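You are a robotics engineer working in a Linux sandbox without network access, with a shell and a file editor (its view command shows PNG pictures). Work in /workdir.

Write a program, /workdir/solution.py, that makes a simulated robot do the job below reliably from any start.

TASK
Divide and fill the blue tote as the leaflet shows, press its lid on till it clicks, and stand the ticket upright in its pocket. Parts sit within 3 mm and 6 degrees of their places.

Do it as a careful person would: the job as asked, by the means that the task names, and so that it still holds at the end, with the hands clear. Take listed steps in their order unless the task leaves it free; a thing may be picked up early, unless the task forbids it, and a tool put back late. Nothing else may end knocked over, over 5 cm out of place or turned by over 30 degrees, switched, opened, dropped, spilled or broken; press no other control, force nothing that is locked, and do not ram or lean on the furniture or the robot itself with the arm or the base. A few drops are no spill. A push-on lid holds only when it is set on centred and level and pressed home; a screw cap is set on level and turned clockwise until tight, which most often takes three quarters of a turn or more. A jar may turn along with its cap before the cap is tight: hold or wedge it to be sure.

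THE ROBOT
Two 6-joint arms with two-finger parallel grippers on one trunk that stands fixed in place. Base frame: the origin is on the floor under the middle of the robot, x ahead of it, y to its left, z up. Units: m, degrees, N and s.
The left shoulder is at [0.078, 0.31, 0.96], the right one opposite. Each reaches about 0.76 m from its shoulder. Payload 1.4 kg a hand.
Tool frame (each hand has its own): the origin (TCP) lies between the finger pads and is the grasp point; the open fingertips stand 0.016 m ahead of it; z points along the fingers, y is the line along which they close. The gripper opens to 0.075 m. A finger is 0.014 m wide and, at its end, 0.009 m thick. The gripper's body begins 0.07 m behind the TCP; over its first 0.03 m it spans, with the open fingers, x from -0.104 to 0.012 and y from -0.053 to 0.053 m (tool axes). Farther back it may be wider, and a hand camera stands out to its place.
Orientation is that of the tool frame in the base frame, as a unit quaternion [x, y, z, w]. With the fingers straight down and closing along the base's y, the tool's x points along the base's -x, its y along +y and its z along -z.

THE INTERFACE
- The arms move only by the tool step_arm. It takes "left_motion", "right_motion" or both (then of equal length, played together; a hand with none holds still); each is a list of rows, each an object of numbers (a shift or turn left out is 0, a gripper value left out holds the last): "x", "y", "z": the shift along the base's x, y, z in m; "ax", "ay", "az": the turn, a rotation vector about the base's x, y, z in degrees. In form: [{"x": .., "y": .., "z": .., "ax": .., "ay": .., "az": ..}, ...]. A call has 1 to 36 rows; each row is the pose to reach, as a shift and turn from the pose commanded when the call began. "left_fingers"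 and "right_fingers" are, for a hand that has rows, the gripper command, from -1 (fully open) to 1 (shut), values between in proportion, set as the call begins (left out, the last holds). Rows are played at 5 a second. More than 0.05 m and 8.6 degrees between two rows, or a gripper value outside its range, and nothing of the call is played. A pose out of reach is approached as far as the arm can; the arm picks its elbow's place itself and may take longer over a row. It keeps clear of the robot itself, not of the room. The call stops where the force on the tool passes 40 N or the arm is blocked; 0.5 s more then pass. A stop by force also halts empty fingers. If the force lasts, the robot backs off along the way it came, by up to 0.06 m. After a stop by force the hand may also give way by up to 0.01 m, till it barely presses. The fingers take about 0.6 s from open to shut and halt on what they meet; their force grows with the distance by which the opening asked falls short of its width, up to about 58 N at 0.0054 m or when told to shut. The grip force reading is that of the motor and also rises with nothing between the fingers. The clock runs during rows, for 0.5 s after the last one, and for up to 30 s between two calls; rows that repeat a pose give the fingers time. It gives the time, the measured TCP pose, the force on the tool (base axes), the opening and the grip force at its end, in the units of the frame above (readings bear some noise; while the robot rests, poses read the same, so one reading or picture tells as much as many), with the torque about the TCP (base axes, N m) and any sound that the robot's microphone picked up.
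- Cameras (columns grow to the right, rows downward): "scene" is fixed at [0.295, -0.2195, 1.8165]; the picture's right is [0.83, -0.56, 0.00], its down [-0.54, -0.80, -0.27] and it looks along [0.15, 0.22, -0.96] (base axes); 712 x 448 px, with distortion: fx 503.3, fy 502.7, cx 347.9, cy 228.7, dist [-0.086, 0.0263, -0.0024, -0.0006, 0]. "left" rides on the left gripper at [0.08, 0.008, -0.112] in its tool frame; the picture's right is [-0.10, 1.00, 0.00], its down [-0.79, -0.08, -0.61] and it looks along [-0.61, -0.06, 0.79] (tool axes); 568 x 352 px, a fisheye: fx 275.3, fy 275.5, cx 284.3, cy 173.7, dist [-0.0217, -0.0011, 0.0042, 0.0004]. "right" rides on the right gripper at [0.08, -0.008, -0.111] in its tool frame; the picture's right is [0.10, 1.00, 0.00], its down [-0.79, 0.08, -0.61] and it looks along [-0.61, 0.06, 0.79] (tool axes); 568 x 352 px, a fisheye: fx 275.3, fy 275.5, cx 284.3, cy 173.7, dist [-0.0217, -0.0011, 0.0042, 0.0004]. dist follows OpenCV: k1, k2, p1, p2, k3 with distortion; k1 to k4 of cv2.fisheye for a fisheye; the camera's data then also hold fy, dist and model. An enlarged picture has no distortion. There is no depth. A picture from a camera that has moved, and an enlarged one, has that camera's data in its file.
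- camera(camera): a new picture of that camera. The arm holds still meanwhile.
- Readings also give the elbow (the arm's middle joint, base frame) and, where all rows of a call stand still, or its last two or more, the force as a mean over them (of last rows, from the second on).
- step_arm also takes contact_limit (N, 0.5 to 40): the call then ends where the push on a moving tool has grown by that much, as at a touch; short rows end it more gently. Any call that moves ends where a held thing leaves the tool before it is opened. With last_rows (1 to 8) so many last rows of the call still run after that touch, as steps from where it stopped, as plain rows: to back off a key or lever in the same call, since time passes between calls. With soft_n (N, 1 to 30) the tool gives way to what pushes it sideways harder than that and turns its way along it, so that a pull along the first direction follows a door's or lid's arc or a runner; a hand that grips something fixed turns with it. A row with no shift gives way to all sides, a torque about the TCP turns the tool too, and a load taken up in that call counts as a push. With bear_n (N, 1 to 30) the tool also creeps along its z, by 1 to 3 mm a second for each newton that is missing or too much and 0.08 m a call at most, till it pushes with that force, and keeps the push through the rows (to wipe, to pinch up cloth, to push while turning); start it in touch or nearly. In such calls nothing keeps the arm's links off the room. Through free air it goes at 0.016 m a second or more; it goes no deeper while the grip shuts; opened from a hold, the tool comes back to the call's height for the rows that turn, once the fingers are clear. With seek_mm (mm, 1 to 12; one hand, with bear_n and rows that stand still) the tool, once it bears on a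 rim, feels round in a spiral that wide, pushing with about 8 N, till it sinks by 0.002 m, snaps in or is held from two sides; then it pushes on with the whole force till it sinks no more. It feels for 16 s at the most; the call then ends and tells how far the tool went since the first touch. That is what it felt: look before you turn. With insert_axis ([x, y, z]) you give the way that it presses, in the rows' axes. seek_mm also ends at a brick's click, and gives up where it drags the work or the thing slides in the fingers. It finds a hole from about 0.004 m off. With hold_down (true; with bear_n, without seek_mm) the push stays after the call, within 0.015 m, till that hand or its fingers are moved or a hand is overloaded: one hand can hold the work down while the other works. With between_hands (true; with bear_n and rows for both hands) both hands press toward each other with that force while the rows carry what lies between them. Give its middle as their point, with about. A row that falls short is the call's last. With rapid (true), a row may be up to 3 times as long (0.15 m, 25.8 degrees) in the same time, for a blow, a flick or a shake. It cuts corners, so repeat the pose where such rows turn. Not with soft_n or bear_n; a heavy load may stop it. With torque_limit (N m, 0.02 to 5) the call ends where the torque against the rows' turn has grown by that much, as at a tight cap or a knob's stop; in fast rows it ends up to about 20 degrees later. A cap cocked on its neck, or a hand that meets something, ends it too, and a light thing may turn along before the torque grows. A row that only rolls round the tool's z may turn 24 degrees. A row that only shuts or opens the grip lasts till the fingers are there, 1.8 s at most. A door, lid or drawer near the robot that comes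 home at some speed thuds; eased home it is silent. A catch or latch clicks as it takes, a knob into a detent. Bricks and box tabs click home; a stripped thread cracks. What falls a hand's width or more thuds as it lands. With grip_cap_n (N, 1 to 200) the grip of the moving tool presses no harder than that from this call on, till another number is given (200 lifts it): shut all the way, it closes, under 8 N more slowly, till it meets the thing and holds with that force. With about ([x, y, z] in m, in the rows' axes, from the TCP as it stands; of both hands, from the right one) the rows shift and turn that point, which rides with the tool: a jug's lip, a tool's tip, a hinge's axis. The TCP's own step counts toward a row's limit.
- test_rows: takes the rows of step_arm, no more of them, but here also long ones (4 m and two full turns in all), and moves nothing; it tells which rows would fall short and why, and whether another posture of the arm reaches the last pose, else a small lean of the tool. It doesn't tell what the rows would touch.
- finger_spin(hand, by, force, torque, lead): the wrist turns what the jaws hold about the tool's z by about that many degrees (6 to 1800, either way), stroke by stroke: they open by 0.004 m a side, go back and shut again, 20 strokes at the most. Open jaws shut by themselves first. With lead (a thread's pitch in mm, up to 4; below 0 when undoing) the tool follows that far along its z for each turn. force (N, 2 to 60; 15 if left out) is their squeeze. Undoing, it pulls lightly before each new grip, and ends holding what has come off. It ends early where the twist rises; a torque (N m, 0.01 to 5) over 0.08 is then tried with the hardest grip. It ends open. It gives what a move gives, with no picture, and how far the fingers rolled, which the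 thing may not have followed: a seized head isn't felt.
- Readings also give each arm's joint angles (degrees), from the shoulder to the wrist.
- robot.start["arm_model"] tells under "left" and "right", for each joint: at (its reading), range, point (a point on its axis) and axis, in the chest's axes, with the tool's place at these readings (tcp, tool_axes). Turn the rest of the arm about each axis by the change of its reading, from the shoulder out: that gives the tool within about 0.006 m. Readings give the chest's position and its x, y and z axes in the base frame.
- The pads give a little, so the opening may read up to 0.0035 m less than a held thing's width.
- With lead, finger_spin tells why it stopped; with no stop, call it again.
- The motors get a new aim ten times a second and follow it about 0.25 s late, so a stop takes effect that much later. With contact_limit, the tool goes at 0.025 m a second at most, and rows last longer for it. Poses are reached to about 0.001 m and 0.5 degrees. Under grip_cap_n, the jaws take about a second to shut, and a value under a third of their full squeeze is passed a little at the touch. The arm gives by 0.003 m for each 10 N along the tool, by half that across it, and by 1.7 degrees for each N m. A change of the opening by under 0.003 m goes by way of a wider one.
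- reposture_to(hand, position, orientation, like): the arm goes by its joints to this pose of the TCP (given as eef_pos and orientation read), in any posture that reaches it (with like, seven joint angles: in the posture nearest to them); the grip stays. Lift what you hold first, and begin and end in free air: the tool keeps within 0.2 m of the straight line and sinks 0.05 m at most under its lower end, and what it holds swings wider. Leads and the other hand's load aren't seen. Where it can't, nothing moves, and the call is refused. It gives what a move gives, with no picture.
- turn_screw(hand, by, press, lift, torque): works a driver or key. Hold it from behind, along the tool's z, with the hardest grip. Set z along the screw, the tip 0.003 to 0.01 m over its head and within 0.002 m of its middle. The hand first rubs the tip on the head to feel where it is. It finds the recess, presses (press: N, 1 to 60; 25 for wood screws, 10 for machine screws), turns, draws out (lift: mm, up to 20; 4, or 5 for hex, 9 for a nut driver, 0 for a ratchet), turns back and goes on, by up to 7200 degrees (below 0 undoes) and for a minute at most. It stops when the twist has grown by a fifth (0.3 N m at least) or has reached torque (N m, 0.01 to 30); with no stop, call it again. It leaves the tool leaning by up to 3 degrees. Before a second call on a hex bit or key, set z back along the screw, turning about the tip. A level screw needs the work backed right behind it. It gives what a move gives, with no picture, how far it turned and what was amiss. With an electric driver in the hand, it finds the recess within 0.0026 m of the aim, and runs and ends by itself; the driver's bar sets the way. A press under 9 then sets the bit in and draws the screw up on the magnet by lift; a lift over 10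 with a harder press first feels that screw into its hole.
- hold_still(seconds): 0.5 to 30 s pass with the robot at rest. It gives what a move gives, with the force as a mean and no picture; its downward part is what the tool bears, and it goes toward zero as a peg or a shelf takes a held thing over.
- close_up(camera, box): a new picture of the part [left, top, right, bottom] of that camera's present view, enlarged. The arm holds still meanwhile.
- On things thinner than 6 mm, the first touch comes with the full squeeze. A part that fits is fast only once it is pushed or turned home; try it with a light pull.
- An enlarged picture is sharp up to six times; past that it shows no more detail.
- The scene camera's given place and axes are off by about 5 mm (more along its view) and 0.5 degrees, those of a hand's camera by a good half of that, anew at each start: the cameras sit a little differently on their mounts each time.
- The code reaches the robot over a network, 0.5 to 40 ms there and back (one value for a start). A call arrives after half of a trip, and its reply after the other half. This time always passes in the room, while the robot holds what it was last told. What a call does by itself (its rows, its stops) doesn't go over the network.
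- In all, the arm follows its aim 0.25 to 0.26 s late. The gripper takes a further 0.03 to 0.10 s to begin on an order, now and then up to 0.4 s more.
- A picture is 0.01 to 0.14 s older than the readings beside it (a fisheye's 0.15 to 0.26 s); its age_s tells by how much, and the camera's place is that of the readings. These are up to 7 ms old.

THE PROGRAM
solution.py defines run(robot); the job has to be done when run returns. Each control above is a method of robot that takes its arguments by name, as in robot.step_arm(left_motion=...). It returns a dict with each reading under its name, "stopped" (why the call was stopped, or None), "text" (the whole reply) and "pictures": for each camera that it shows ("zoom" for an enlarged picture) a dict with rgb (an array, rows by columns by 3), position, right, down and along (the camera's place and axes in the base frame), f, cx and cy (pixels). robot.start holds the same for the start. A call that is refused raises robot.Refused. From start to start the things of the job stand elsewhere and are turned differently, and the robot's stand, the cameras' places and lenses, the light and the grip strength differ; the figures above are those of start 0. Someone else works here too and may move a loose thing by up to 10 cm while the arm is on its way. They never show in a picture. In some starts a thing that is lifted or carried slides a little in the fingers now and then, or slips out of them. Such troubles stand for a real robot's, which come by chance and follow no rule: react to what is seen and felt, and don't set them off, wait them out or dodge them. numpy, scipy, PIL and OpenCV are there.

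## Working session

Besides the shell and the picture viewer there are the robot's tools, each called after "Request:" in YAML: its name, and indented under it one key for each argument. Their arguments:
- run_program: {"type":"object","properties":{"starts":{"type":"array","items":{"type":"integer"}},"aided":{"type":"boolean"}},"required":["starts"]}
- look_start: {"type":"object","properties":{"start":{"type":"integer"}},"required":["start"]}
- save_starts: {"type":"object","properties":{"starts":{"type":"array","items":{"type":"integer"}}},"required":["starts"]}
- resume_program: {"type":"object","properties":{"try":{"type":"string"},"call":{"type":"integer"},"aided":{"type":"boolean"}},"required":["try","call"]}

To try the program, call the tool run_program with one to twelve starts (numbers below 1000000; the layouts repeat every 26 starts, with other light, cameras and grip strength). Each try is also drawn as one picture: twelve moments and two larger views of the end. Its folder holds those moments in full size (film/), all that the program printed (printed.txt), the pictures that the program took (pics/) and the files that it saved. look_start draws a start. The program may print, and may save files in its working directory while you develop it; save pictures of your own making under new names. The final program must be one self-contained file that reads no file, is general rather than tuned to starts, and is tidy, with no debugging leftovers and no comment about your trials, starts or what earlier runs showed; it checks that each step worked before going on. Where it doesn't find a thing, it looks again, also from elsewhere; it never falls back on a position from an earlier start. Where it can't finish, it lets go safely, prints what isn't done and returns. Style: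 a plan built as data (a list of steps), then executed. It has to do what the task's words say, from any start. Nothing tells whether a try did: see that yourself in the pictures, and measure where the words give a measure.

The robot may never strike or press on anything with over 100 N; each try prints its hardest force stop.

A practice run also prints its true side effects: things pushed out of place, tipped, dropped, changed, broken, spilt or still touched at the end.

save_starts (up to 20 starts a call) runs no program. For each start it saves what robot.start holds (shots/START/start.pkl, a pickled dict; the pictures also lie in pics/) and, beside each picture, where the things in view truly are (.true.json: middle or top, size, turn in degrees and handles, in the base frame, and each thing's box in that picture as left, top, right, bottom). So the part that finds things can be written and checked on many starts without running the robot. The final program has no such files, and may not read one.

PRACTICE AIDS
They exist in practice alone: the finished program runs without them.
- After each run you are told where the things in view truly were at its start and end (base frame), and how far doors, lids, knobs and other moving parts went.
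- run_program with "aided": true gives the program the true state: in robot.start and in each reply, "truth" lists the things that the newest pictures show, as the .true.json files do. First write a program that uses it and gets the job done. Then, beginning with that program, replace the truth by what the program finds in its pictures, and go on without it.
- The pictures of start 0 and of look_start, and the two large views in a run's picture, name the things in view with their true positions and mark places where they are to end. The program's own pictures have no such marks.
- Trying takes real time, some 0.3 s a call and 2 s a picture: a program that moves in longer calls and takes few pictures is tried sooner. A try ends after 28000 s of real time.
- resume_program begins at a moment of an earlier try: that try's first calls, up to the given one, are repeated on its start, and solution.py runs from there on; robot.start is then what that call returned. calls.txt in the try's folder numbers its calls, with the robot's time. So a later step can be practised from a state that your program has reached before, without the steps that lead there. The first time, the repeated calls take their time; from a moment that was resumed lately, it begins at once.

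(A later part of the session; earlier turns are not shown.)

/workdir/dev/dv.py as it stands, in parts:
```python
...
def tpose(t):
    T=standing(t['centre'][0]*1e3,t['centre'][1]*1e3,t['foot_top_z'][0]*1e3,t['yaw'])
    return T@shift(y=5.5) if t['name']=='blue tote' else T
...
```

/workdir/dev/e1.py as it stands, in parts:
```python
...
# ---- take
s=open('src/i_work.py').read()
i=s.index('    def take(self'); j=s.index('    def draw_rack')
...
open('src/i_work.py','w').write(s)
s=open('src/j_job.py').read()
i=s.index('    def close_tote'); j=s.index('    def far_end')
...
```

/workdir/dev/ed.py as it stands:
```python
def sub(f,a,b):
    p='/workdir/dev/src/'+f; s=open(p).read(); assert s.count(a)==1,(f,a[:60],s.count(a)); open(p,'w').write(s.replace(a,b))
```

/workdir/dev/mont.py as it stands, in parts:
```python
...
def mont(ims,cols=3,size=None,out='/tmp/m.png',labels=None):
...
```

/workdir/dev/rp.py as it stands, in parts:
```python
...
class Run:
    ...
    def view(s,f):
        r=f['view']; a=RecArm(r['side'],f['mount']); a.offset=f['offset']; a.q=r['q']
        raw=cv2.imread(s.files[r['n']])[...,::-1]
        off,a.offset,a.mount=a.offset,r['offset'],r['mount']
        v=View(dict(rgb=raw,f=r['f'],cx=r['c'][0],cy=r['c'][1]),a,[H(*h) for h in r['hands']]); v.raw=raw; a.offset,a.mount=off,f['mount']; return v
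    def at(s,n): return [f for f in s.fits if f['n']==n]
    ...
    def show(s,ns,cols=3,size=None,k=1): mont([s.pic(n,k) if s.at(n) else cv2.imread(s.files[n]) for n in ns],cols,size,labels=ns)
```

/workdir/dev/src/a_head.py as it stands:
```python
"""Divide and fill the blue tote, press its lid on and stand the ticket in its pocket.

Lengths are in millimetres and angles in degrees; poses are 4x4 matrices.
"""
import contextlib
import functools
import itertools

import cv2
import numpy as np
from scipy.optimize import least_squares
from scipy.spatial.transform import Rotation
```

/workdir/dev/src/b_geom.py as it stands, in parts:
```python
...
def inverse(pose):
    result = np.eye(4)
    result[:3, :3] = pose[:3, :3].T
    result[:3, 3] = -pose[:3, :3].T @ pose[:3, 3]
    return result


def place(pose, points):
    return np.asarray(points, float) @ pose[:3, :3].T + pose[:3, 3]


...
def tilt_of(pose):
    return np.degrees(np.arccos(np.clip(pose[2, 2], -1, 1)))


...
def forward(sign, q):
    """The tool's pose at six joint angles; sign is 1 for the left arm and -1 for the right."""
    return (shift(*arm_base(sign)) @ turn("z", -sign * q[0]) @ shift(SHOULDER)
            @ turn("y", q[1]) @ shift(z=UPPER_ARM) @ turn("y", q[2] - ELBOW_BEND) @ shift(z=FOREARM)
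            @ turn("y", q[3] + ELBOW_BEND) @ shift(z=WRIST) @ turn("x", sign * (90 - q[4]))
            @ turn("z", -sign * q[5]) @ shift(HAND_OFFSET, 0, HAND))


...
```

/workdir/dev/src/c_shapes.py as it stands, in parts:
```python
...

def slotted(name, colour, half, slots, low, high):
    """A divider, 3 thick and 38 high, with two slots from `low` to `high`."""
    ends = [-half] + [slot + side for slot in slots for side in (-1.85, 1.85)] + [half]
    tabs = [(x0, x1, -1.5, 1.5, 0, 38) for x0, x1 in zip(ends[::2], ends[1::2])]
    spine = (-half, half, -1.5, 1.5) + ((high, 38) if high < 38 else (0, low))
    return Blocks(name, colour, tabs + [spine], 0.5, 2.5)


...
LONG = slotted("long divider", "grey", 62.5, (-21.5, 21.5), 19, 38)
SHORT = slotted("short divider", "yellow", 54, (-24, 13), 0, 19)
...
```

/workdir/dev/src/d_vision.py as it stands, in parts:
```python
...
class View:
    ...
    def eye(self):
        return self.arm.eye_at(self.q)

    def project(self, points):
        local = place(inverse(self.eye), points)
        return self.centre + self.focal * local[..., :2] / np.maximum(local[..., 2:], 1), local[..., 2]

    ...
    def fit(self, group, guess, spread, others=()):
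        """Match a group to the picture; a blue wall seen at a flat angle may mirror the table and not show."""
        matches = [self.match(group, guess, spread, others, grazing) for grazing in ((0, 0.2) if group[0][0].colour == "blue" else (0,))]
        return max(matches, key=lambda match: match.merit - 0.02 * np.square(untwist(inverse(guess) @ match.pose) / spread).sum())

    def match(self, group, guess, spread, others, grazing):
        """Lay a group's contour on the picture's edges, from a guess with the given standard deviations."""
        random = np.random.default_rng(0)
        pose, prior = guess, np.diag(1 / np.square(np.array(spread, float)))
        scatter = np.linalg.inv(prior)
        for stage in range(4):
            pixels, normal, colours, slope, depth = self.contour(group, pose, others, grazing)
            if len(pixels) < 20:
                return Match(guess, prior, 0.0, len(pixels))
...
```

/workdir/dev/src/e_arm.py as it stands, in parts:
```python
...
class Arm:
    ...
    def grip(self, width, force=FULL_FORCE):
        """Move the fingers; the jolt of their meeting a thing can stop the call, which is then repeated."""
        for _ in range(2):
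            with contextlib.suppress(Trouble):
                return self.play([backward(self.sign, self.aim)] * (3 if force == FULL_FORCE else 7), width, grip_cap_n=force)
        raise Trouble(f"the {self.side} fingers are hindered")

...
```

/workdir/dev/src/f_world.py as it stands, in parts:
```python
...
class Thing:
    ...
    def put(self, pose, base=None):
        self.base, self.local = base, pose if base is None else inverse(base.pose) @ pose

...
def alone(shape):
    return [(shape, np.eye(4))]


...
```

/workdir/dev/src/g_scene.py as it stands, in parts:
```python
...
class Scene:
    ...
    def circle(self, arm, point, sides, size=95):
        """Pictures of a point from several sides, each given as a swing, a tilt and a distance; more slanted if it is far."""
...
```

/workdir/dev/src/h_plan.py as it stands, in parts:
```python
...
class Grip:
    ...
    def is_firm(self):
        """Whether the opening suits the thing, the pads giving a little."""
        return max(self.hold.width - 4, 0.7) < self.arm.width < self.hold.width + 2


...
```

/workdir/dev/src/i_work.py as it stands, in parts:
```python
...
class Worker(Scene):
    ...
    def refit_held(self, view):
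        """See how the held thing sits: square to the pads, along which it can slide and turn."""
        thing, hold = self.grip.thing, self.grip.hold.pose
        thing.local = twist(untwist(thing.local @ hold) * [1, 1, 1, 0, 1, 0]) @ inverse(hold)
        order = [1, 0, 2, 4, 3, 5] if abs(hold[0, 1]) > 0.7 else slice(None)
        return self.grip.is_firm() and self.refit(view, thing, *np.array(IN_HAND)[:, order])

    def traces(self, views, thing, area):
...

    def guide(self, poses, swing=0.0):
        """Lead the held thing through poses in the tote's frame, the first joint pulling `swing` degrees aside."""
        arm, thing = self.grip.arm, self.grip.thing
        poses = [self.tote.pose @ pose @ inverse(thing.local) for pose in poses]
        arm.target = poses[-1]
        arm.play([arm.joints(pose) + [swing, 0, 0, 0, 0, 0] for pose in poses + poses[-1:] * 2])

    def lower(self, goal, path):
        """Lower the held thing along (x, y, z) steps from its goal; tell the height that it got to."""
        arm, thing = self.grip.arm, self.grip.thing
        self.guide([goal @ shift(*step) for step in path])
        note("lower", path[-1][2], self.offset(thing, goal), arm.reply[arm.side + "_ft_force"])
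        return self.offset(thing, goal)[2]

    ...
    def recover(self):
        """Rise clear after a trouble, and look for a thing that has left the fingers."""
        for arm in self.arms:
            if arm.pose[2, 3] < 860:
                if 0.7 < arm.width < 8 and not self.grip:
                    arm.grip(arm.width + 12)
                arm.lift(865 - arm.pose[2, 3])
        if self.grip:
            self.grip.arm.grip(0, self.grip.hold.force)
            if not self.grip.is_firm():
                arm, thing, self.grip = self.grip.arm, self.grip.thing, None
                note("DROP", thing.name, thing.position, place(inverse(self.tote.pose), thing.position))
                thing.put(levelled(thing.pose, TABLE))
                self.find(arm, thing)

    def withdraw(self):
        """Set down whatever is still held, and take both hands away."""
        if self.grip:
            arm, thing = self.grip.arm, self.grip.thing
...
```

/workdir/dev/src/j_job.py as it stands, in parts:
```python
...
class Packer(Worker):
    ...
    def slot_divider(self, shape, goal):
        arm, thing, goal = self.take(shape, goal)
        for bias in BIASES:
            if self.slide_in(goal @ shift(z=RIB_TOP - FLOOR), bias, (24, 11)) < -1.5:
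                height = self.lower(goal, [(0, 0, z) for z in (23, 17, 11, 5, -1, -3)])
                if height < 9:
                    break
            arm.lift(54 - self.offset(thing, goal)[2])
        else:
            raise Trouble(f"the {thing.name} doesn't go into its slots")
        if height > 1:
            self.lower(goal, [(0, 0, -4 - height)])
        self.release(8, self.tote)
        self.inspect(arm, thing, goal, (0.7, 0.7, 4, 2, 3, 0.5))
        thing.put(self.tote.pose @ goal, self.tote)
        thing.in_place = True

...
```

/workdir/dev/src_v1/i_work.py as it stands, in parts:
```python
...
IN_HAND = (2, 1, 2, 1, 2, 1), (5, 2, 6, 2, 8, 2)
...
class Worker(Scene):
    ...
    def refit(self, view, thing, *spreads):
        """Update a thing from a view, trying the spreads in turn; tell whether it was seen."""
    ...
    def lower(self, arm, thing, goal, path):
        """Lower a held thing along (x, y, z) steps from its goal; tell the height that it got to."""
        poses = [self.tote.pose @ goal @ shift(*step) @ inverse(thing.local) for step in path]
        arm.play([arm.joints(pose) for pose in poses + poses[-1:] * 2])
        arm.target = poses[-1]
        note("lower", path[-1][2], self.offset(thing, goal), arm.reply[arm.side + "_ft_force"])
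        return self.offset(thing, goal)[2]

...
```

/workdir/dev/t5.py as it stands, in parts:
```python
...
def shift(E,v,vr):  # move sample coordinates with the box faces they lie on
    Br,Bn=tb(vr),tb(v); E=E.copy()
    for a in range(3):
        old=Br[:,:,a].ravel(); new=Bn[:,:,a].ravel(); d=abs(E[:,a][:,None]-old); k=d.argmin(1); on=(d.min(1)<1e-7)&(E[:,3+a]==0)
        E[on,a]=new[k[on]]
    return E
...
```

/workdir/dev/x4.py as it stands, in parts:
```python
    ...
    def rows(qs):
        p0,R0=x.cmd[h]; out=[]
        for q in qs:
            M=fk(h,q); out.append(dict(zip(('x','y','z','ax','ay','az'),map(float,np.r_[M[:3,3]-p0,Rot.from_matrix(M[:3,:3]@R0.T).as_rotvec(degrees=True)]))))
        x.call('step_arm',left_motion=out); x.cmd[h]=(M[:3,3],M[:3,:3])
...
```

View /tmp/m.png

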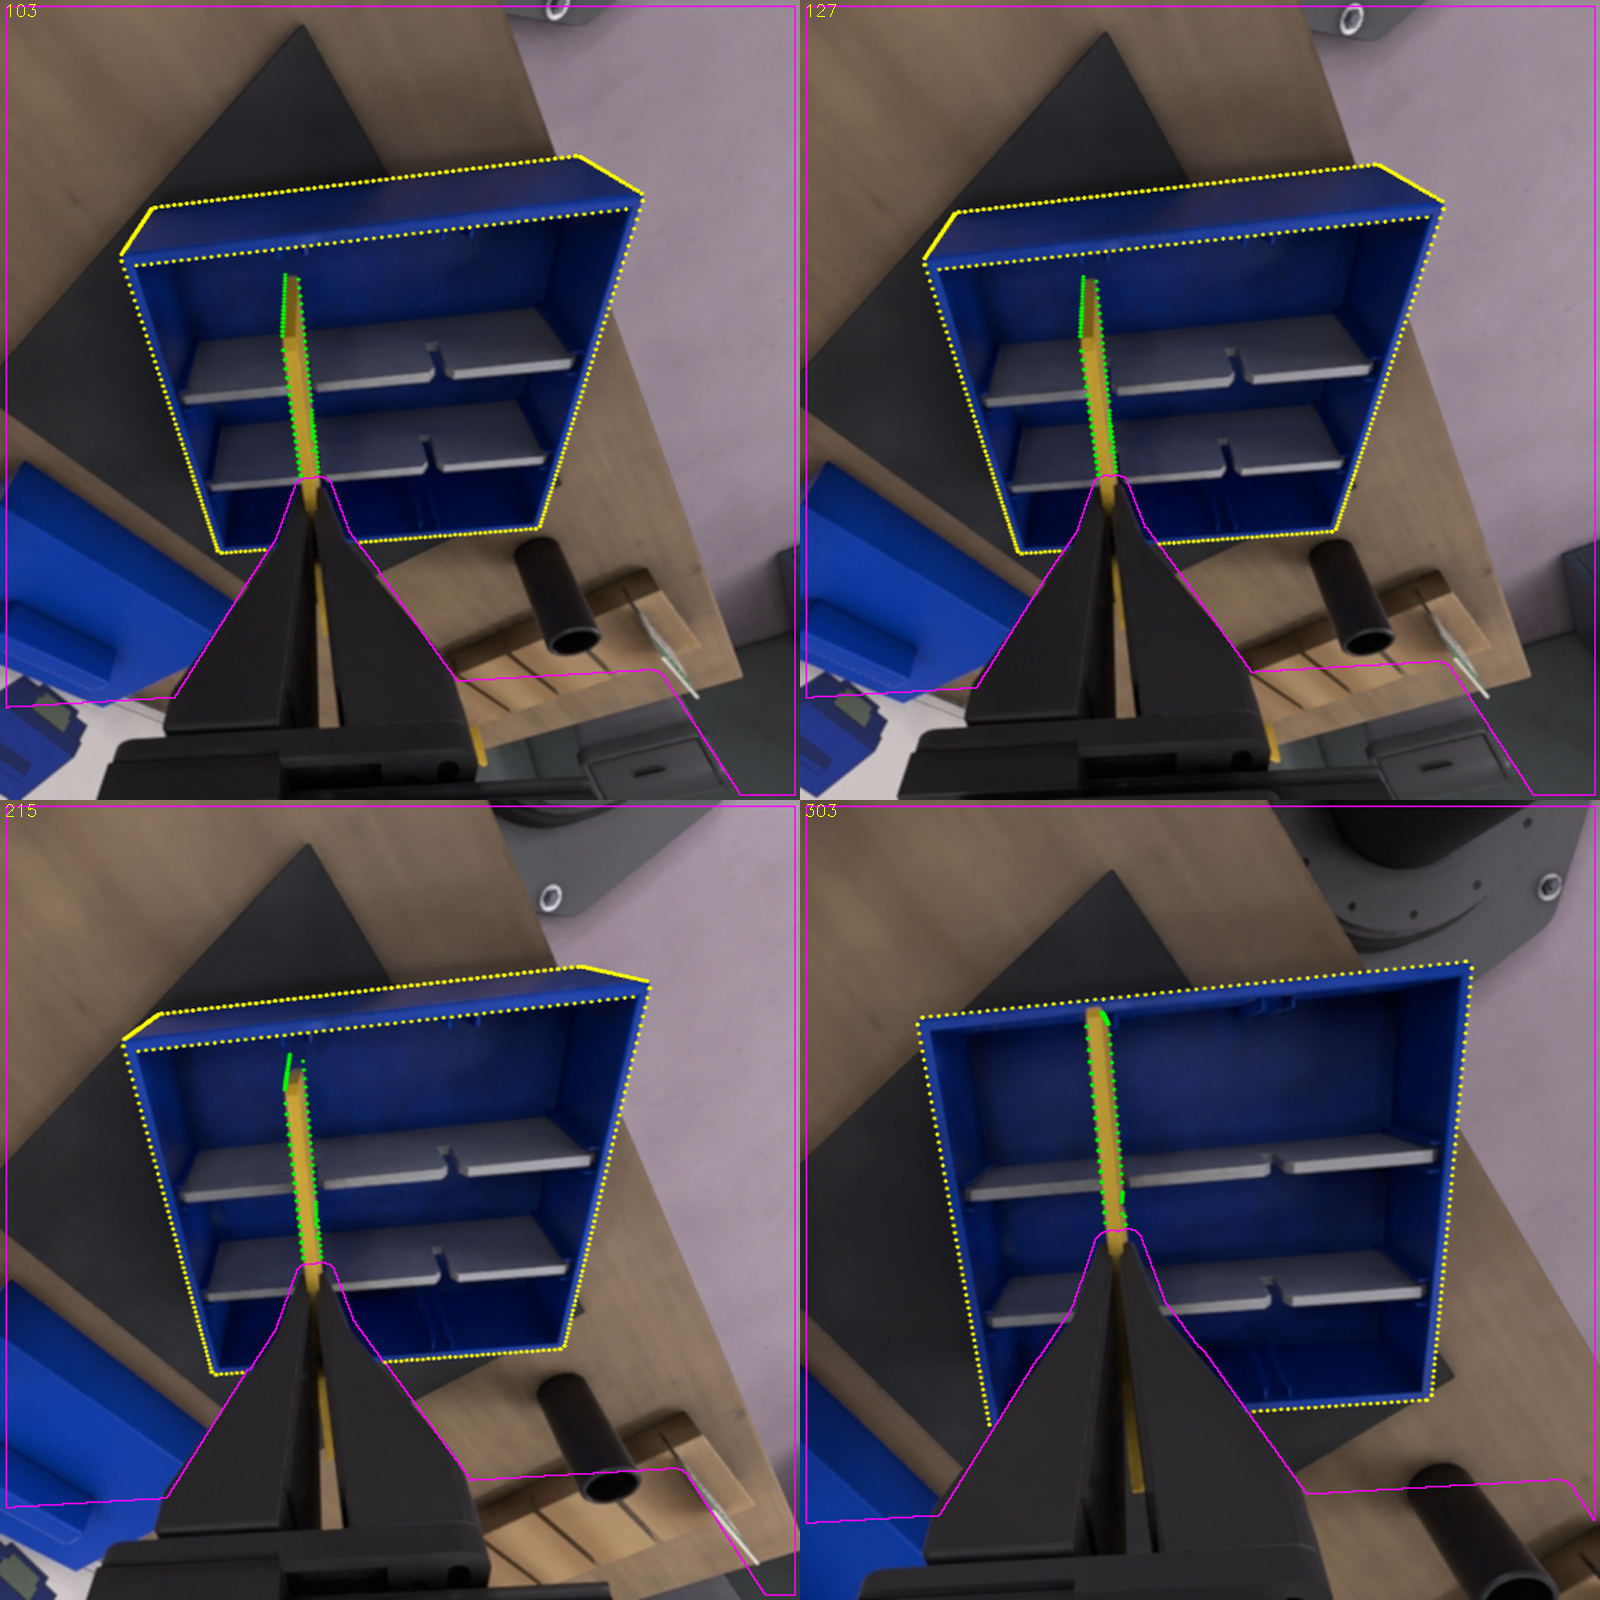

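```bash
cd /workdir/dev; cat > a7.py <<'E'
from rp import *
import sys
R=Run(sys.argv[1]); a,b=int(sys.argv[2]),int(sys.argv[3])
first=True
for n in sorted({f['n'] for f in R.fits if a<=f['n']<=b}):
    F={f['name']:f for f in R.at(n)}
    if 'short divider' in F and 'tote' in F:
        d,t=F['short divider'],F['tote']; tr=d['view']['truth']
        T=tpose([x for x in tr if x['name']=='blue tote'][0])
        D=max([x for x in tr if x['name']=='short divider'],key=lambda x:x['centre'][2])
        if first: print(D); first=False
        c=place(inverse(T),np.array(D['centre'])*1e3); rel=inverse(t['pose'])@d['pose']; e=place(rel,[0,0,19])
        hand=forward(1,d['view']['q']+d['offset'])
        print(n,'true c',c,'est-true',e-c,'z extent %.1f'%((D['foot_top_z'][1]-D['foot_top_z'][0])*1e3),'est pitch %.1f'%np.degrees(np.arcsin(rel[2,0])),'hand tilt %.1f'%(180-tilt_of(hand)), 'tote tilt',show(t['pose'])[3:5])
E
python3 a7.py 037_start136 96 315 | awk 'NR<8||NR%5==0'; python3 a7.py 037_start136 316 334 | tail -n +2;  python3 a7.py 036_start136 96 200 | awk 'NR>1&&(NR<8||NR%5==0)'; python3 a7.py 036_start130 118 260 | awk 'NR>1&&(NR<8||NR%5==0)'
```

```text
{'name': 'short divider', 'centre': [0.401, 0.064, 0.826], 'size': [0.108, 0.003, 0.038], 'yaw': -122.0, 'tilt': 0, 'foot_top_z': [0.807, 0.845]}
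99 true c [-21.     1.13  83.  ] est-true [0.1  0.98 1.05] z extent 38.0 est pitch -0.2 hand tilt 9.6 tote tilt [ 0.32 -0.01]
101 true c [-22.18  -4.4   71.  ] est-true [-0.01  1.47  1.38] z extent 38.0 est pitch 0.4 hand tilt 9.1 tote tilt [0.3  0.04]
103 true c [-21.88  -3.02  71.  ] est-true [0.34 2.12 1.88] z extent 39.0 est pitch 0.0 hand tilt 9.5 tote tilt [0.3  0.08]
107 true c [-22.72  -3.56  82.  ] est-true [-0.12  1.51  2.25] z extent 39.0 est pitch 0.0 hand tilt 9.6 tote tilt [0.34 0.09]
109 true c [-21.04  -2.47  68.  ] est-true [-0.48  2.21  2.49] z extent 39.0 est pitch 0.0 hand tilt 9.6 tote tilt [ 0.2  -0.03]
111 true c [-21.04  -2.47  68.  ] est-true [0.54 2.47 2.61] z extent 40.0 est pitch -0.2 hand tilt 9.7 tote tilt [0.22 0.04]
117 true c [-21.63  -5.24  67.  ] est-true [0.06 3.   3.13] z extent 39.0 est pitch -0.0 hand tilt 9.6 tote tilt [0.24 0.  ]
131 true c [-21.63  -5.24  80.  ] est-true [-0.09  2.29  4.23] z extent 39.0 est pitch 0.1 hand tilt 9.3 tote tilt [0.26 0.06]
145 true c [-22.18  -4.4   66.  ] est-true [0.76 3.5  6.35] z extent 40.0 est pitch -0.6 hand tilt 9.3 tote tilt [ 0.21 -0.  ]
161 true c [-22.47  -5.78  64.  ] est-true [0.51 4.   6.35] z extent 42.0 est pitch -0.4 hand tilt 7.3 tote tilt [0.31 0.13]
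175 true c [-21.09  -6.08  78.  ] est-true [0.81 3.47 5.83] z extent 44.0 est pitch -0.2 hand tilt 5.5 tote tilt [0.28 0.09]
187 true c [-22.13  -0.8   66.  ] est-true [0.54 2.69 6.11] z extent 42.0 est pitch -0.3 hand tilt 4.1 tote tilt [0.31 0.12]
203 true c [-23.31  -6.33  68.  ] est-true [0.27 3.59 5.38] z extent 45.0 est pitch -0.4 hand tilt 2.8 tote tilt [0.21 0.06]
215 true c [-21.63  -5.24  66.  ] est-true [0.14 3.74 5.54] z extent 51.0 est pitch -0.3 hand tilt 0.5 tote tilt [0.25 0.07]
231 true c [-22.43  -2.18  79.  ] est-true [0.64 3.49 6.27] z extent 48.0 est pitch -0.3 hand tilt 1.4 tote tilt [0.28 0.05]
247 true c [-20.79  -4.69  78.  ] est-true [0.6  2.97 5.97] z extent 49.0 est pitch -0.5 hand tilt 3.1 tote tilt [0.33 0.03]
261 true c [-21.88  -3.02  78.  ] est-true [1.   2.53 6.69] z extent 49.0 est pitch -0.5 hand tilt 4.8 tote tilt [0.3  0.09]
275 true c [-22.43  -2.18  63.  ] est-true [0.73 2.78 8.55] z extent 51.0 est pitch -0.3 hand tilt 6.8 tote tilt [0.27 0.1 ]
291 true c [-22.97  -1.34  63.  ] est-true [0.51 1.54 7.57] z extent 51.0 est pitch -0.1 hand tilt 11.9 tote tilt [0.13 0.41]
303 true c [-20.75  -1.09  64.  ] est-true [ 0.07 -0.81  6.69] z extent 47.0 est pitch -1.2 hand tilt 15.6 tote tilt [-0.01  0.4 ]
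316 true c [-21.29  -0.25  23.  ] est-true [-0.39  0.36  1.3 ] z extent 38.0 est pitch -0.7 hand tilt 18.4 tote tilt [ 0.   -0.03]
327 true c [21.47  3.67 82.  ] est-true [0.67 1.04 0.89] z extent 38.0 est pitch -1.0 hand tilt 9.8 tote tilt [ 0.36 -0.08]
329 true c [20.84 -2.7  71.  ] est-true [0.14 1.76 1.5 ] z extent 39.0 est pitch 0.1 hand tilt 8.9 tote tilt [ 0.29 -0.06]
99 true c [-22.93   2.27  78.  ] est-true [1.07 2.33 4.28] z extent 38.0 est pitch -1.0 hand tilt 9.9 tote tilt [0.19 0.03]
101 true c [-22.76  -7.17  68.  ] est-true [0.67 2.24 3.88] z extent 39.0 est pitch 0.2 hand tilt 8.9 tote tilt [0.11 0.1 ]
103 true c [-22.18  -4.4   68.  ] est-true [0.78 3.05 4.24] z extent 39.0 est pitch 0.0 hand tilt 9.3 tote tilt [ 0.11 -0.  ]
107 true c [-26.87  -2.68  89.  ] est-true [0.49 3.57 4.57] z extent 43.0 est pitch -0.5 hand tilt 9.4 tote tilt [0.17 0.01]
109 true c [-22.47  -5.78  69.  ] est-true [0.52 3.69 4.01] z extent 42.0 est pitch -0.3 hand tilt 9.0 tote tilt [0.17 0.1 ]
113 true c [-18.03  -5.28  69.  ] est-true [-0.29  4.47  5.53] z extent 44.0 est pitch -0.3 hand tilt 8.5 tote tilt [ 0.17 -0.08]
121 true c [-21.38  -7.46  66.  ] est-true [0.41 4.18 4.88] z extent 45.0 est pitch -0.6 hand tilt 7.7 tote tilt [0.11 0.02]
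135 true c [-22.47  -5.78  80.  ] est-true [0.72 4.38 4.84] z extent 44.0 est pitch -0.4 hand tilt 5.9 tote tilt [0.15 0.  ]
145 true c [-21.63  -5.24  66.  ] est-true [0.14 3.47 5.34] z extent 42.0 est pitch -0.3 hand tilt 4.5 tote tilt [0.14 0.04]
161 true c [-22.76  -7.17  74.  ] est-true [0.63 5.91 9.78] z extent 55.0 est pitch -0.7 hand tilt 2.4 tote tilt [ 0.15 -0.26]
175 true c [-21.13  -9.68  63.  ] est-true [1.08 6.15 7.99] z extent 60.0 est pitch -0.6 hand tilt 0.2 tote tilt [0.12 0.05]
189 true c [-21.93  -6.62  63.  ] est-true [0.71 4.82 7.39] z extent 57.0 est pitch -0.3 hand tilt 2.2 tote tilt [ 0.19 -0.04]
121 true c [-22.56   1.99  82.  ] est-true [ 0.79 -1.   -0.13] z extent 40.0 est pitch -1.5 hand tilt 8.7 tote tilt [-0.18 -0.44]
123 true c [-19.79   2.58  72.  ] est-true [ 0.22 -1.38  0.18] z extent 39.0 est pitch -0.1 hand tilt 9.8 tote tilt [-0.15 -0.55]
125 true c [-21.17   2.29  72.  ] est-true [ 0.59 -0.53 -0.26] z extent 39.0 est pitch -0.3 hand tilt 9.7 tote tilt [-0.09 -0.53]
127 true c [-21.17   2.29  69.  ] est-true [ 0.49 -0.98  2.84] z extent 41.0 est pitch 0.2 hand tilt 10.2 tote tilt [-0.12 -0.56]
133 true c [-21.42   0.07  23.  ] est-true [ 0.45 -0.03  0.41] z extent 38.0 est pitch -0.1 hand tilt 9.9 tote tilt [-0.23 -0.5 ]
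146 true c [21.29 -0.25 82.  ] est-true [ 0.59 -1.18  0.19] z extent 39.0 est pitch -0.4 hand tilt 19.2 tote tilt [-0.19 -0.46]
155 true c [22.93  2.27 70.  ] est-true [0.13 0.48 3.76] z extent 45.0 est pitch -0.2 hand tilt 18.7 tote tilt [-0.18 -0.52]
168 true c [21.    1.13 66.  ] est-true [ 0.37 -0.39  3.75] z extent 45.0 est pitch 0.0 hand tilt 18.7 tote tilt [-0.24 -0.54]
184 true c [21.2   0.12 68.  ] est-true [ 0.17 -0.43  4.48] z extent 45.0 est pitch 0.1 hand tilt 18.6 tote tilt [-0.2  -0.51]
202 true c [20.88  1.5  66.  ] est-true [ 0.56 -0.54  4.01] z extent 45.0 est pitch -0.0 hand tilt 18.2 tote tilt [-0.21 -0.49]
221 true c [17.67  2.55 78.  ] est-true [ 0.55 -0.45  4.94] z extent 45.0 est pitch 0.1 hand tilt 18.0 tote tilt [-0.28 -0.45]
237 true c [19.76  2.72 77.  ] est-true [ 0.53 -1.03  4.83] z extent 46.0 est pitch -0.0 hand tilt 17.8 tote tilt [-0.23 -0.54]
251 true c [21.99  2.59 67.  ] est-true [-0.04 -0.54  4.28] z extent 45.0 est pitch 0.2 hand tilt 17.8 tote tilt [-0.26 -0.5 ]
```

```bash
cd /workdir/dev; cat > a8.py <<'E'
from rp import *
ims=[];L=[]
for run,ns in (('037_start136',(58,79,99,127,215,327)),('037_start130',(80,104,125,146))):
    R=Run(run)
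    for n in ns:
        n=min([f['n'] for f in R.fits if f['n']>=n and f['name'] in('long divider','short divider')])
        f=[f for f in R.at(n) if f['name'] in('long divider','short divider')][0]; v=R.view(f); s=f['G'][0][0]; h=s.high[:,0].max()
        ends=place(f['pose'],[[h,0,38],[h,0,0],[-h,0,38],[-h,0,0]]); k=0 if np.linalg.norm(ends[0]-v.eye[:3,3])<np.linalg.norm(ends[2]-v.eye[:3,3]) else 2
        px=v.project(ends[k:k+2])[0]; c=px.mean(0).astype(int)
        im=cv2.resize(v.raw[c[1]-60:c[1]+60,c[0]-30:c[0]+30,::-1],None,fx=5,fy=5,interpolation=cv2.INTER_CUBIC)
        for u in px: cv2.circle(im,tuple(((u-c+[30,60]+.5)*5).astype(int)),3,(0,0,255),-1)
        ims.append(im);L.append(n); print(n,v.raw.shape,round(v.focal))
mont(ims,5,labels=L)
E
python3 a8.py
```

```text
59 (568, 568, 3) 377
82 (568, 568, 3) 409
99 (568, 568, 3) 410
127 (568, 568, 3) 361
215 (568, 568, 3) 396
327 (568, 568, 3) 406
80 (568, 568, 3) 406
104 (568, 568, 3) 393
126 (568, 568, 3) 396
147 (568, 568, 3) 344
```

View /tmp/m.png

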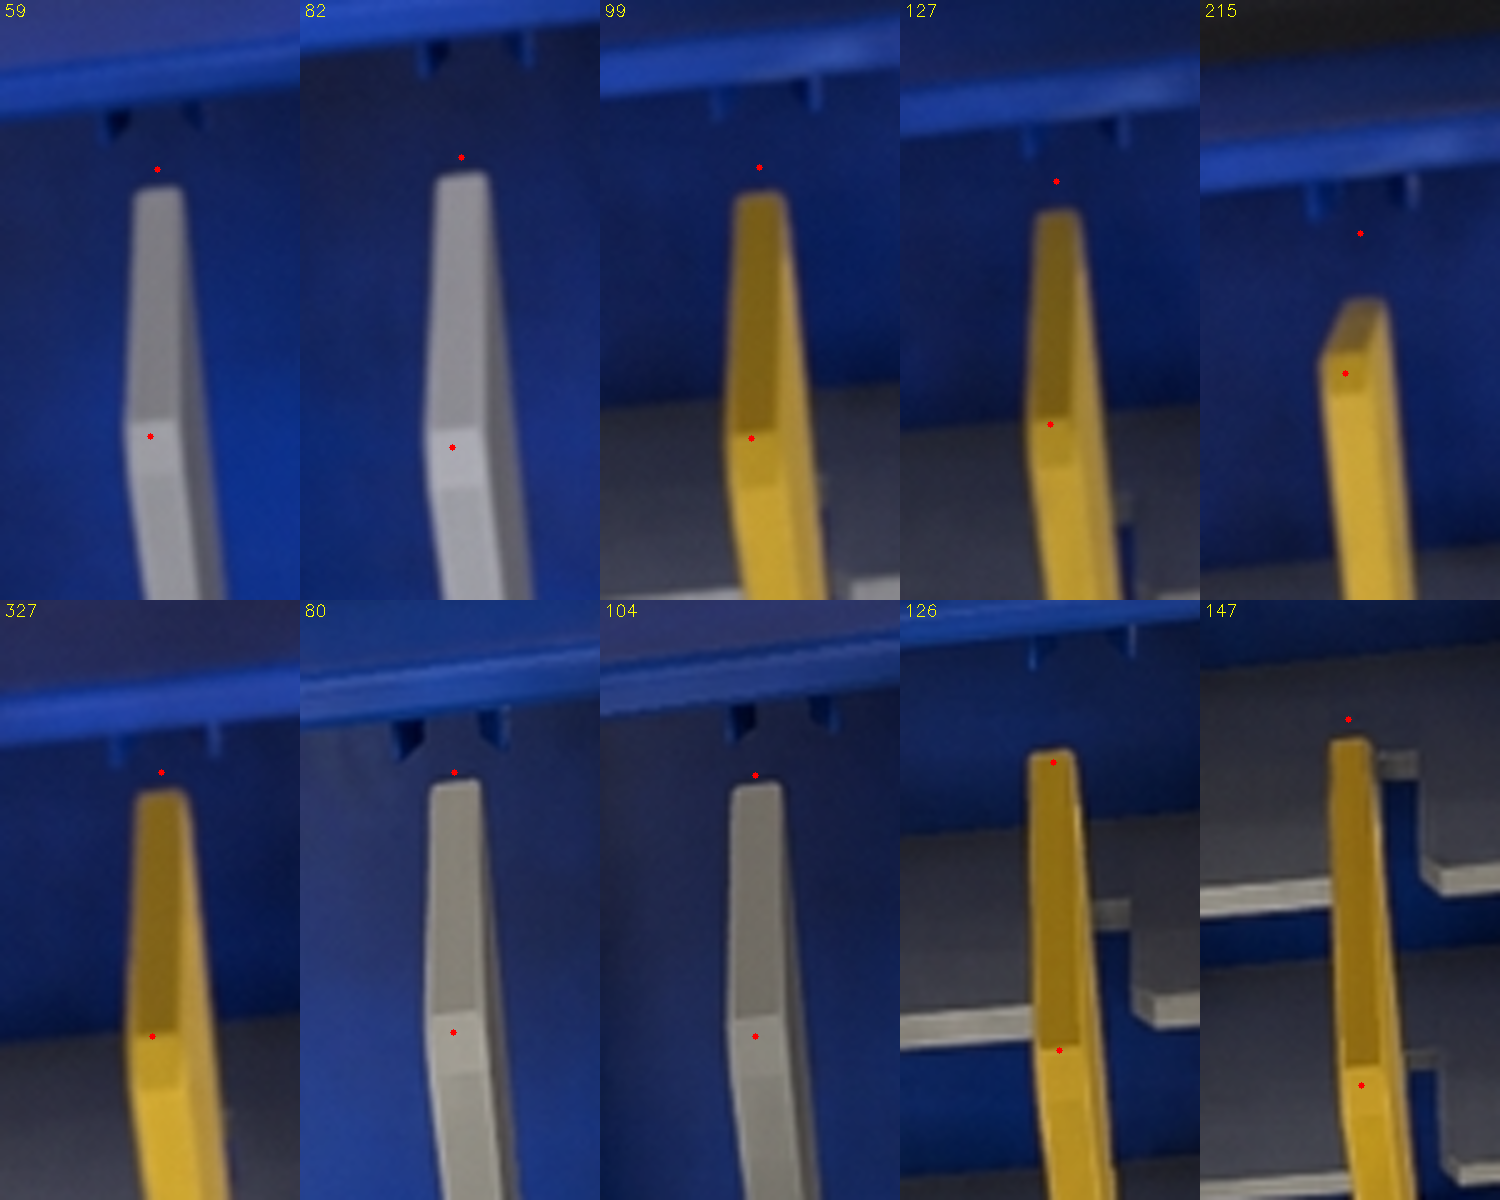

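```bash
cd /workdir/dev; cp -r src src_v8; cat core.py | head -20; cat ed.py; cat > a9.py <<'E'
from rp import *
import sys
for run in sorted(glob.glob('/workdir/runs/03[4-7]*')):
    try: R=Run(run.split('/')[-1])
    except Exception as e: continue
    last=-99; out=[]
    for n in sorted({f['n'] for f in R.fits}):
        F={f['name']:f for f in R.at(n)}
        for nm in 'long divider','short divider':
            if nm in F and 'tote' in F and F[nm]['spread'][1] in(1,2):
                d,t=F[nm],F['tote']; tr=d['view']['truth']; hand=forward(1,d['view']['q']+d['offset'])
                if n-last>7 and len(out)<4 and abs(d['pose'][2,3]-t['pose'][2,3])>55:
                    T=tpose([x for x in tr if x['name']=='blue tote'][0]); D=max([x for x in tr if x['name']==nm],key=lambda x:x['centre'][2])
                    c=place(inverse(T),np.array(D['centre'])*1e3); e=[place(inverse(t['pose'])@p,[0,0,19])-c for p in (d['guess'],d['pose'])]
                    k=0 if nm[0]=='l' else 1
                    out.append('%s %4.1f %4.1f > %4.1f %4.1f'%(nm[0],e[0][k],e[0][2],e[1][k],e[1][2]))
                last=n
    print(run[-12:],' | '.join(out))
E
python3 a9.py
```

```text
import glob,pickle,sys
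for f in sorted(glob.glob('/workdir/dev/src/[a-y]_*.py')): exec(compile(open(f).read(),f,'exec'))
np.set_printoptions(suppress=True,linewidth=200,precision=2)
def sub(f,a,b):
    p='/workdir/dev/src/'+f; s=open(p).read(); assert s.count(a)==1,(f,a[:60],s.count(a)); open(p,'w').write(s.replace(a,b))
034_start105 l -1.0  1.0 > -0.9  1.1 | l  0.1  1.1 >  0.4  1.3 | s  0.8  0.1 >  1.1  0.2 | s  1.4 -0.3 >  1.1  0.1
034_start106 l -0.6  8.5 > -1.6  7.8 | l -0.8 -0.1 > -1.1 -0.1 | s  0.2 -0.2 >  0.8 -0.1 | s  0.5  0.0 >  1.3  0.1
034_start109 l -0.5 -0.5 >  0.0 -0.5 | l -0.3  0.6 >  0.4  0.5 | s  0.2 -0.2 >  0.6 -0.3 | s -0.6  1.5 >  0.4  1.2
034_start128 l -0.6  1.0 > -0.8  0.9 | l -1.2  0.9 > -1.2  0.9 | s  1.8  0.0 >  1.6  0.2 | s  0.2  0.8 >  0.8  0.7
s/035_start2 l -0.2  0.2 > -0.1 -0.0 | l -1.0  0.1 > -0.4 -0.1 | s  0.7  0.0 >  1.3 -0.0 | s -0.0  0.4 >  0.6  0.4
s/035_start5 l -1.4  0.2 > -0.8  0.3 | l  0.3 -0.2 >  0.7 -0.2 | s  1.2  0.0 >  1.2  0.1 | s  1.2  1.6 >  1.4  1.6
036_start130 l -1.3  1.3 > -1.1  1.1 | l  0.1  0.9 >  0.1  0.8 | s -1.2 -0.2 > -1.0 -0.1 | s -1.0  0.1 > -1.2  0.2
036_start136 l  0.2  4.2 >  0.9  4.0 | l -0.3  0.3 >  0.1  0.5 | s  0.3  4.7 >  2.3  4.3 | s -7.9 29.7 > -7.6 29.9
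036_start138 l -0.3  0.2 > -0.1  0.3 | l -0.4  0.0 > -1.0  0.1 | s -0.6 -1.4 > -0.6 -0.7 | s -0.2  1.2 > -1.0  1.6
036_start139 l -1.3  0.4 > -1.2  0.4 | l -0.1  0.4 >  0.1  0.5 | s  2.1  0.4 >  2.0  0.5 | s  1.4 -1.0 >  1.4 -0.7
036_start140 l -0.7 -0.0 >  0.0  0.2 | l  1.1  1.0 > -0.2  0.7 | s  0.7  0.8 >  1.3  0.9
036_start141 l -0.6  0.3 > -0.6  1.0 | l -0.4  0.2 > -1.1  0.9 | s  1.1  0.4 >  1.2  1.1 | s  0.6  0.4 >  1.2  0.8
036_start142 l  0.4  0.2 >  0.6 -0.0 | l  0.7  0.5 >  0.9  0.3 | s  1.4 -0.2 >  1.4 -0.1 | s  0.2  0.2 >  1.5 -0.0
036_start144 l  0.2 -0.2 >  0.4  0.1 | l -0.2  0.5 > -0.1  0.8 | s -0.6 -0.4 > -0.6  0.1 | s -0.3  0.1 > -0.7  0.4
037_start130 l -0.5  1.2 > -0.6  1.0 | l  0.1  1.0 > -0.5  0.8 | s  1.0  6.0 >  0.2  5.8 | s -0.6  0.7 > -0.9  0.9
037_start136 l  0.3  0.0 >  0.9  0.1 | l  0.7 -0.3 >  1.0 -0.1 | s  0.3  0.7 >  1.0  1.1 | s -1.1  1.0 >  1.0  0.9
```

```bash
cd /workdir/dev; sed -i 's/k=0 if np.linalg.norm(ends\[0\]-v.eye\[:3,3\])<np.linalg.norm(ends\[2\]-v.eye\[:3,3\]) else 2/k=2 if np.linalg.norm(ends[0]-v.eye[:3,3])<np.linalg.norm(ends[2]-v.eye[:3,3]) else 0/; s/c=px.mean(0).astype(int)/c=px[0].astype(int)-[0,30]; v.raw=np.pad(v.raw,((0,100),(0,0),(0,0)))/' a8.py; python3 a8.py >/dev/null
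```

```text
(no output)
```

View /tmp/m.png

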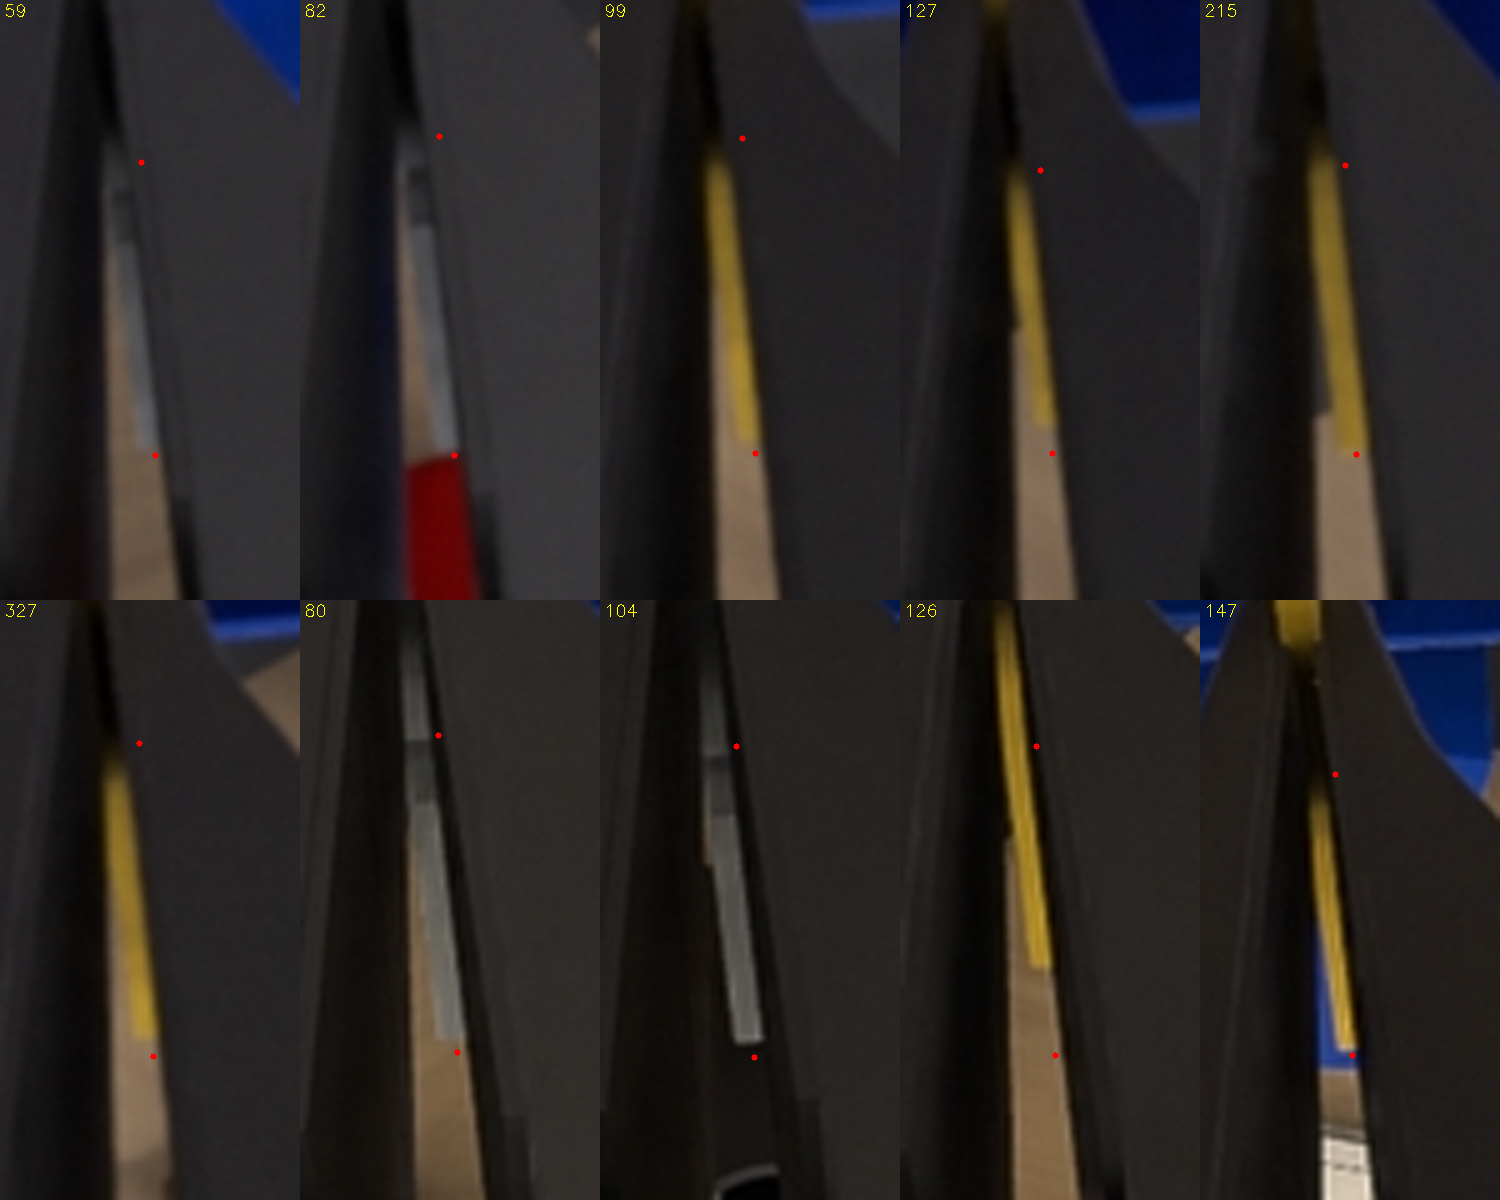

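```bash
cd /workdir/dev; python3 - <<'E'
from ed import sub
sub('c_shapes.py','''def slotted(name''','''class Ends:
    """The chamfers of a held divider, which is seen edge-on; the far one shows between the fingers."""

    def __init__(self, divider):
        self.name, self.colour, self.half = "ends", divider.colour, divider.high[:, 0].max()

    def outline(self, eye, grazing):
        marks = [(self.half, 0, 35.5), (2.5 - self.half, -0.8, 38)] + [(self.half, 0, 2.5)] * int(abs(eye[0]) > self.half + 4)
        points = np.repeat(2 * marks + [(self.half - 2.5, 0, 38)], 6, 0) * np.r_[np.sign(eye[:2]), 1]
        return points, np.tile([0, 1, 0], (len(points), 1)), np.sign(points * [1, 0, 0])


def slotted(name''')
sub('d_vision.py','''    def match(self, group''','''    def fit_ends(self, divider, pose):
        """How a held divider lies in its plane; it may have slid down, or turned about the pads."""
        bare, pads = copy.copy(self), shift(z=divider.height - 6)
        bare.free = np.ones_like(self.free)
        return bare.fit([(Ends(divider), inverse(pads))], pose @ pads, (1.5, 0.02, 3, 0.02, 2.5, 0.02)).pose @ inverse(pads)

    def match(self, group''')
sub('a_head.py','import contextlib\n','import contextlib\nimport copy\n')
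E
cat > t60.py <<'E'
from rp import *
import sys
ims=[];L=[]
for run in sys.argv[1:]:
    R=Run(run); local=None; last=-99; rows=[]
    for n in sorted({f['n'] for f in R.fits}):
        F={}
        for f in R.at(n): F.setdefault(f['name'],f)
        for nm in 'long divider','short divider':
            if nm in F and 'tote' in F and F[nm]['spread'][1] in(1,2):
                d,t=F[nm],F['tote']; tr=d['view']['truth']; hand=forward(1,d['view']['q']+d['offset']); S=d['G'][0][0]
                new=n-last>9; last=n
                if new: local=inverse(hand)@d['guess']
                v=R.view(d); g=hand@local
                p=v.fit(alone(S),g,(0.1,1,0.1,0.3,0.1,0.4),d['O']).pose
                p=v.fit_ends(S,p); m=v.fit(alone(S),p,(0.1,1,0.1,0.3,0.1,0.4),d['O']); p=m.pose
                local=inverse(hand)@p
                T=tpose([x for x in tr if x['name']=='blue tote'][0]); D=max([x for x in tr if x['name']==nm],key=lambda x:x['centre'][2])
                c=place(inverse(T),np.array(D['centre'])*1e3); rel=inverse(t['pose'])@p; k=0 if nm[0]=='l' else 1
                e=place(rel,[0,0,19])-c; e0=place(inverse(t['pose'])@d['pose'],[0,0,19])-c
                pit=np.degrees(((D['foot_top_z'][1]-D['foot_top_z'][0])*1e3-38)/(2*S.high[:,0].max()))
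                rows.append([e[k],e[2],abs(np.degrees(np.arcsin(p[2,0])))-pit])
                if new or len(rows)%8==0: print(n,nm[0],'new' if new else '   ','old %4.1f %4.1f  now %4.1f %4.1f  pitch %4.1f true %4.1f score %.2f'%(e0[k],e0[2],e[k],e[2],np.degrees(np.arcsin(p[2,0])),pit,m.score))
    print(run,np.mean(rows,0),np.std(rows,0),np.abs(rows).max(0))
E
python3 t60.py 037_start130 037_start136
```

```text
80 l new old -0.6  1.0  now -1.1  1.8  pitch -0.1 true -0.0 score 0.89
104 l new old -0.5  0.8  now -0.9  1.3  pitch -0.5 true  0.5 score 0.91
108 l     old -0.9  2.1  now -1.3  1.2  pitch -0.9 true  0.9 score 0.90
126 s new old  0.2  5.8  now -0.5  1.5  pitch -6.3 true  5.8 score 0.96
147 s new old -0.9  0.9  now -1.8  2.1  pitch -1.1 true  1.1 score 0.94
156 s     old -0.1  2.4  now -1.2  1.4  pitch -3.2 true  2.7 score 0.96
037_start130 [-1.08  1.5   0.26] [0.43 0.35 0.3 ] [1.91 2.36 0.84]
57 l new old  0.9  0.1  now  1.0  0.9  pitch  0.6 true  0.9 score 0.94
82 l new old  1.0 -0.1  now  1.4  1.3  pitch  0.7 true  1.4 score 0.95
99 s new old  1.0  1.1  now  0.4  1.2  pitch  0.4 true -0.0 score 0.93
117 s     old  3.0  3.1  now  1.2  0.9  pitch  0.2 true  0.5 score 0.93
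139 s     old  2.5  4.6  now  0.3  1.2  pitch  0.0 true  0.5 score 0.93
165 s     old  4.1  6.9  now  0.7  1.9  pitch -2.6 true  3.7 score 0.94
185 s     old  2.6  5.6  now -0.2  0.5  pitch -1.9 true  2.7 score 0.93
209 s     old  4.9  5.3  now  0.7  0.8  pitch -8.1 true  8.5 score 0.91
231 s     old  3.5  6.3  now  0.7  1.1  pitch -5.2 true  5.3 score 0.93
255 s     old  3.3  6.2  now  1.9  2.0  pitch -4.9 true  6.4 score 0.71
279 s     old  3.3  8.3  now  2.5  6.7  pitch -2.6 true  9.5 score 0.77
301 s     old -0.4  6.7  now  1.7  8.4  pitch  2.2 true  7.4 score 0.81
327 s new old  1.0  0.9  now  0.9  1.1  pitch  0.4 true -0.0 score 0.92
037_start136 [ 0.89  2.25 -1.08] [0.72 2.43 2.08] [2.66 8.61 8.07]
```

```bash
cd /workdir/dev; python3 - <<'E'
from ed import sub
sub('i_work.py','''        order = [1, 0, 2, 4, 3, 5] if abs(hold[0, 1]) > 0.7 else slice(None)
        return self.grip.is_firm() and self.refit(view, thing, *np.array(IN_HAND)[:, order])
''','''        if not self.grip.is_firm():
            return False
        if thing.shape in (LONG, SHORT):
            self.refit(view, thing, EDGE_ON)
            thing.put(view.fit_ends(thing.shape, thing.pose), thing.base)
            return self.refit(view, thing, EDGE_ON)
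        order = [1, 0, 2, 4, 3, 5] if abs(hold[0, 1]) > 0.7 else slice(None)
        return self.refit(view, thing, *np.array(IN_HAND)[:, order])
''')
sub('i_work.py','''DRAWS =''','''EDGE_ON = 0.1, 1, 0.1, 0.3, 0.1, 0.4
DRAWS =''')
sub('j_job.py','''                height = self.lower(goal, [(0, 0, z) for z in (23, 17, 11, 5, -1, -3)])
''','''                height = self.lower(goal, [(0, 0, z) for z in (23, 17, 11, 5, -1, -3)], grip_cap_n=14)
''')
sub('i_work.py','def guide(self, poses, swing=0.0):','def guide(self, poses, swing=0.0, **options):')
sub('i_work.py','for pose in poses + poses[-1:] * 2])','for pose in poses + poses[-1:] * 2], **options)')
sub('i_work.py','def lower(self, goal, path):','def lower(self, goal, path, **options):')
sub('i_work.py','self.guide([goal @ shift(*step) for step in path])','self.guide([goal @ shift(*step) for step in path], **options)')
E
sed -i "s/rows.append(\[e\[k\],e\[2\]/e[k]*=np.sign(place(inverse(t['pose']),v.eye[:3,3])[k]); te=place(inverse(v.eye),t['pose'][:3,3]); rows.append([e[k],e[2]/" t60.py; sed -i "s/^SH={.*/SH={s.name:s for s in (TOTE,CLOSED,LID,RACK,LONG,SHORT,TICKET,GLINT,Ends(LONG))+TUBES}/" rp.py; python3 t60.py 037_start130 037_start136 | grep -E "new|start"
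```

```text
80 l new old -0.6  1.0  now  1.1  1.8  pitch -0.1 true -0.0 score 0.89
104 l new old -0.5  0.8  now  0.9  1.3  pitch -0.5 true  0.5 score 0.91
126 s new old  0.2  5.8  now  0.5  1.5  pitch -6.3 true  5.8 score 0.96
147 s new old -0.9  0.9  now  1.8  2.1  pitch -1.1 true  1.1 score 0.94
037_start130 [1.08 1.5  0.26] [0.43 0.35 0.3 ] [1.91 2.36 0.84]
57 l new old  0.9  0.1  now  1.0  0.9  pitch  0.6 true  0.9 score 0.94
82 l new old  1.0 -0.1  now  1.4  1.3  pitch  0.7 true  1.4 score 0.95
99 s new old  1.0  1.1  now  0.4  1.2  pitch  0.4 true -0.0 score 0.93
327 s new old  1.0  0.9  now  0.9  1.1  pitch  0.4 true -0.0 score 0.92
037_start136 [ 0.89  2.25 -1.08] [0.72 2.43 2.08] [2.66 8.61 8.07]
```

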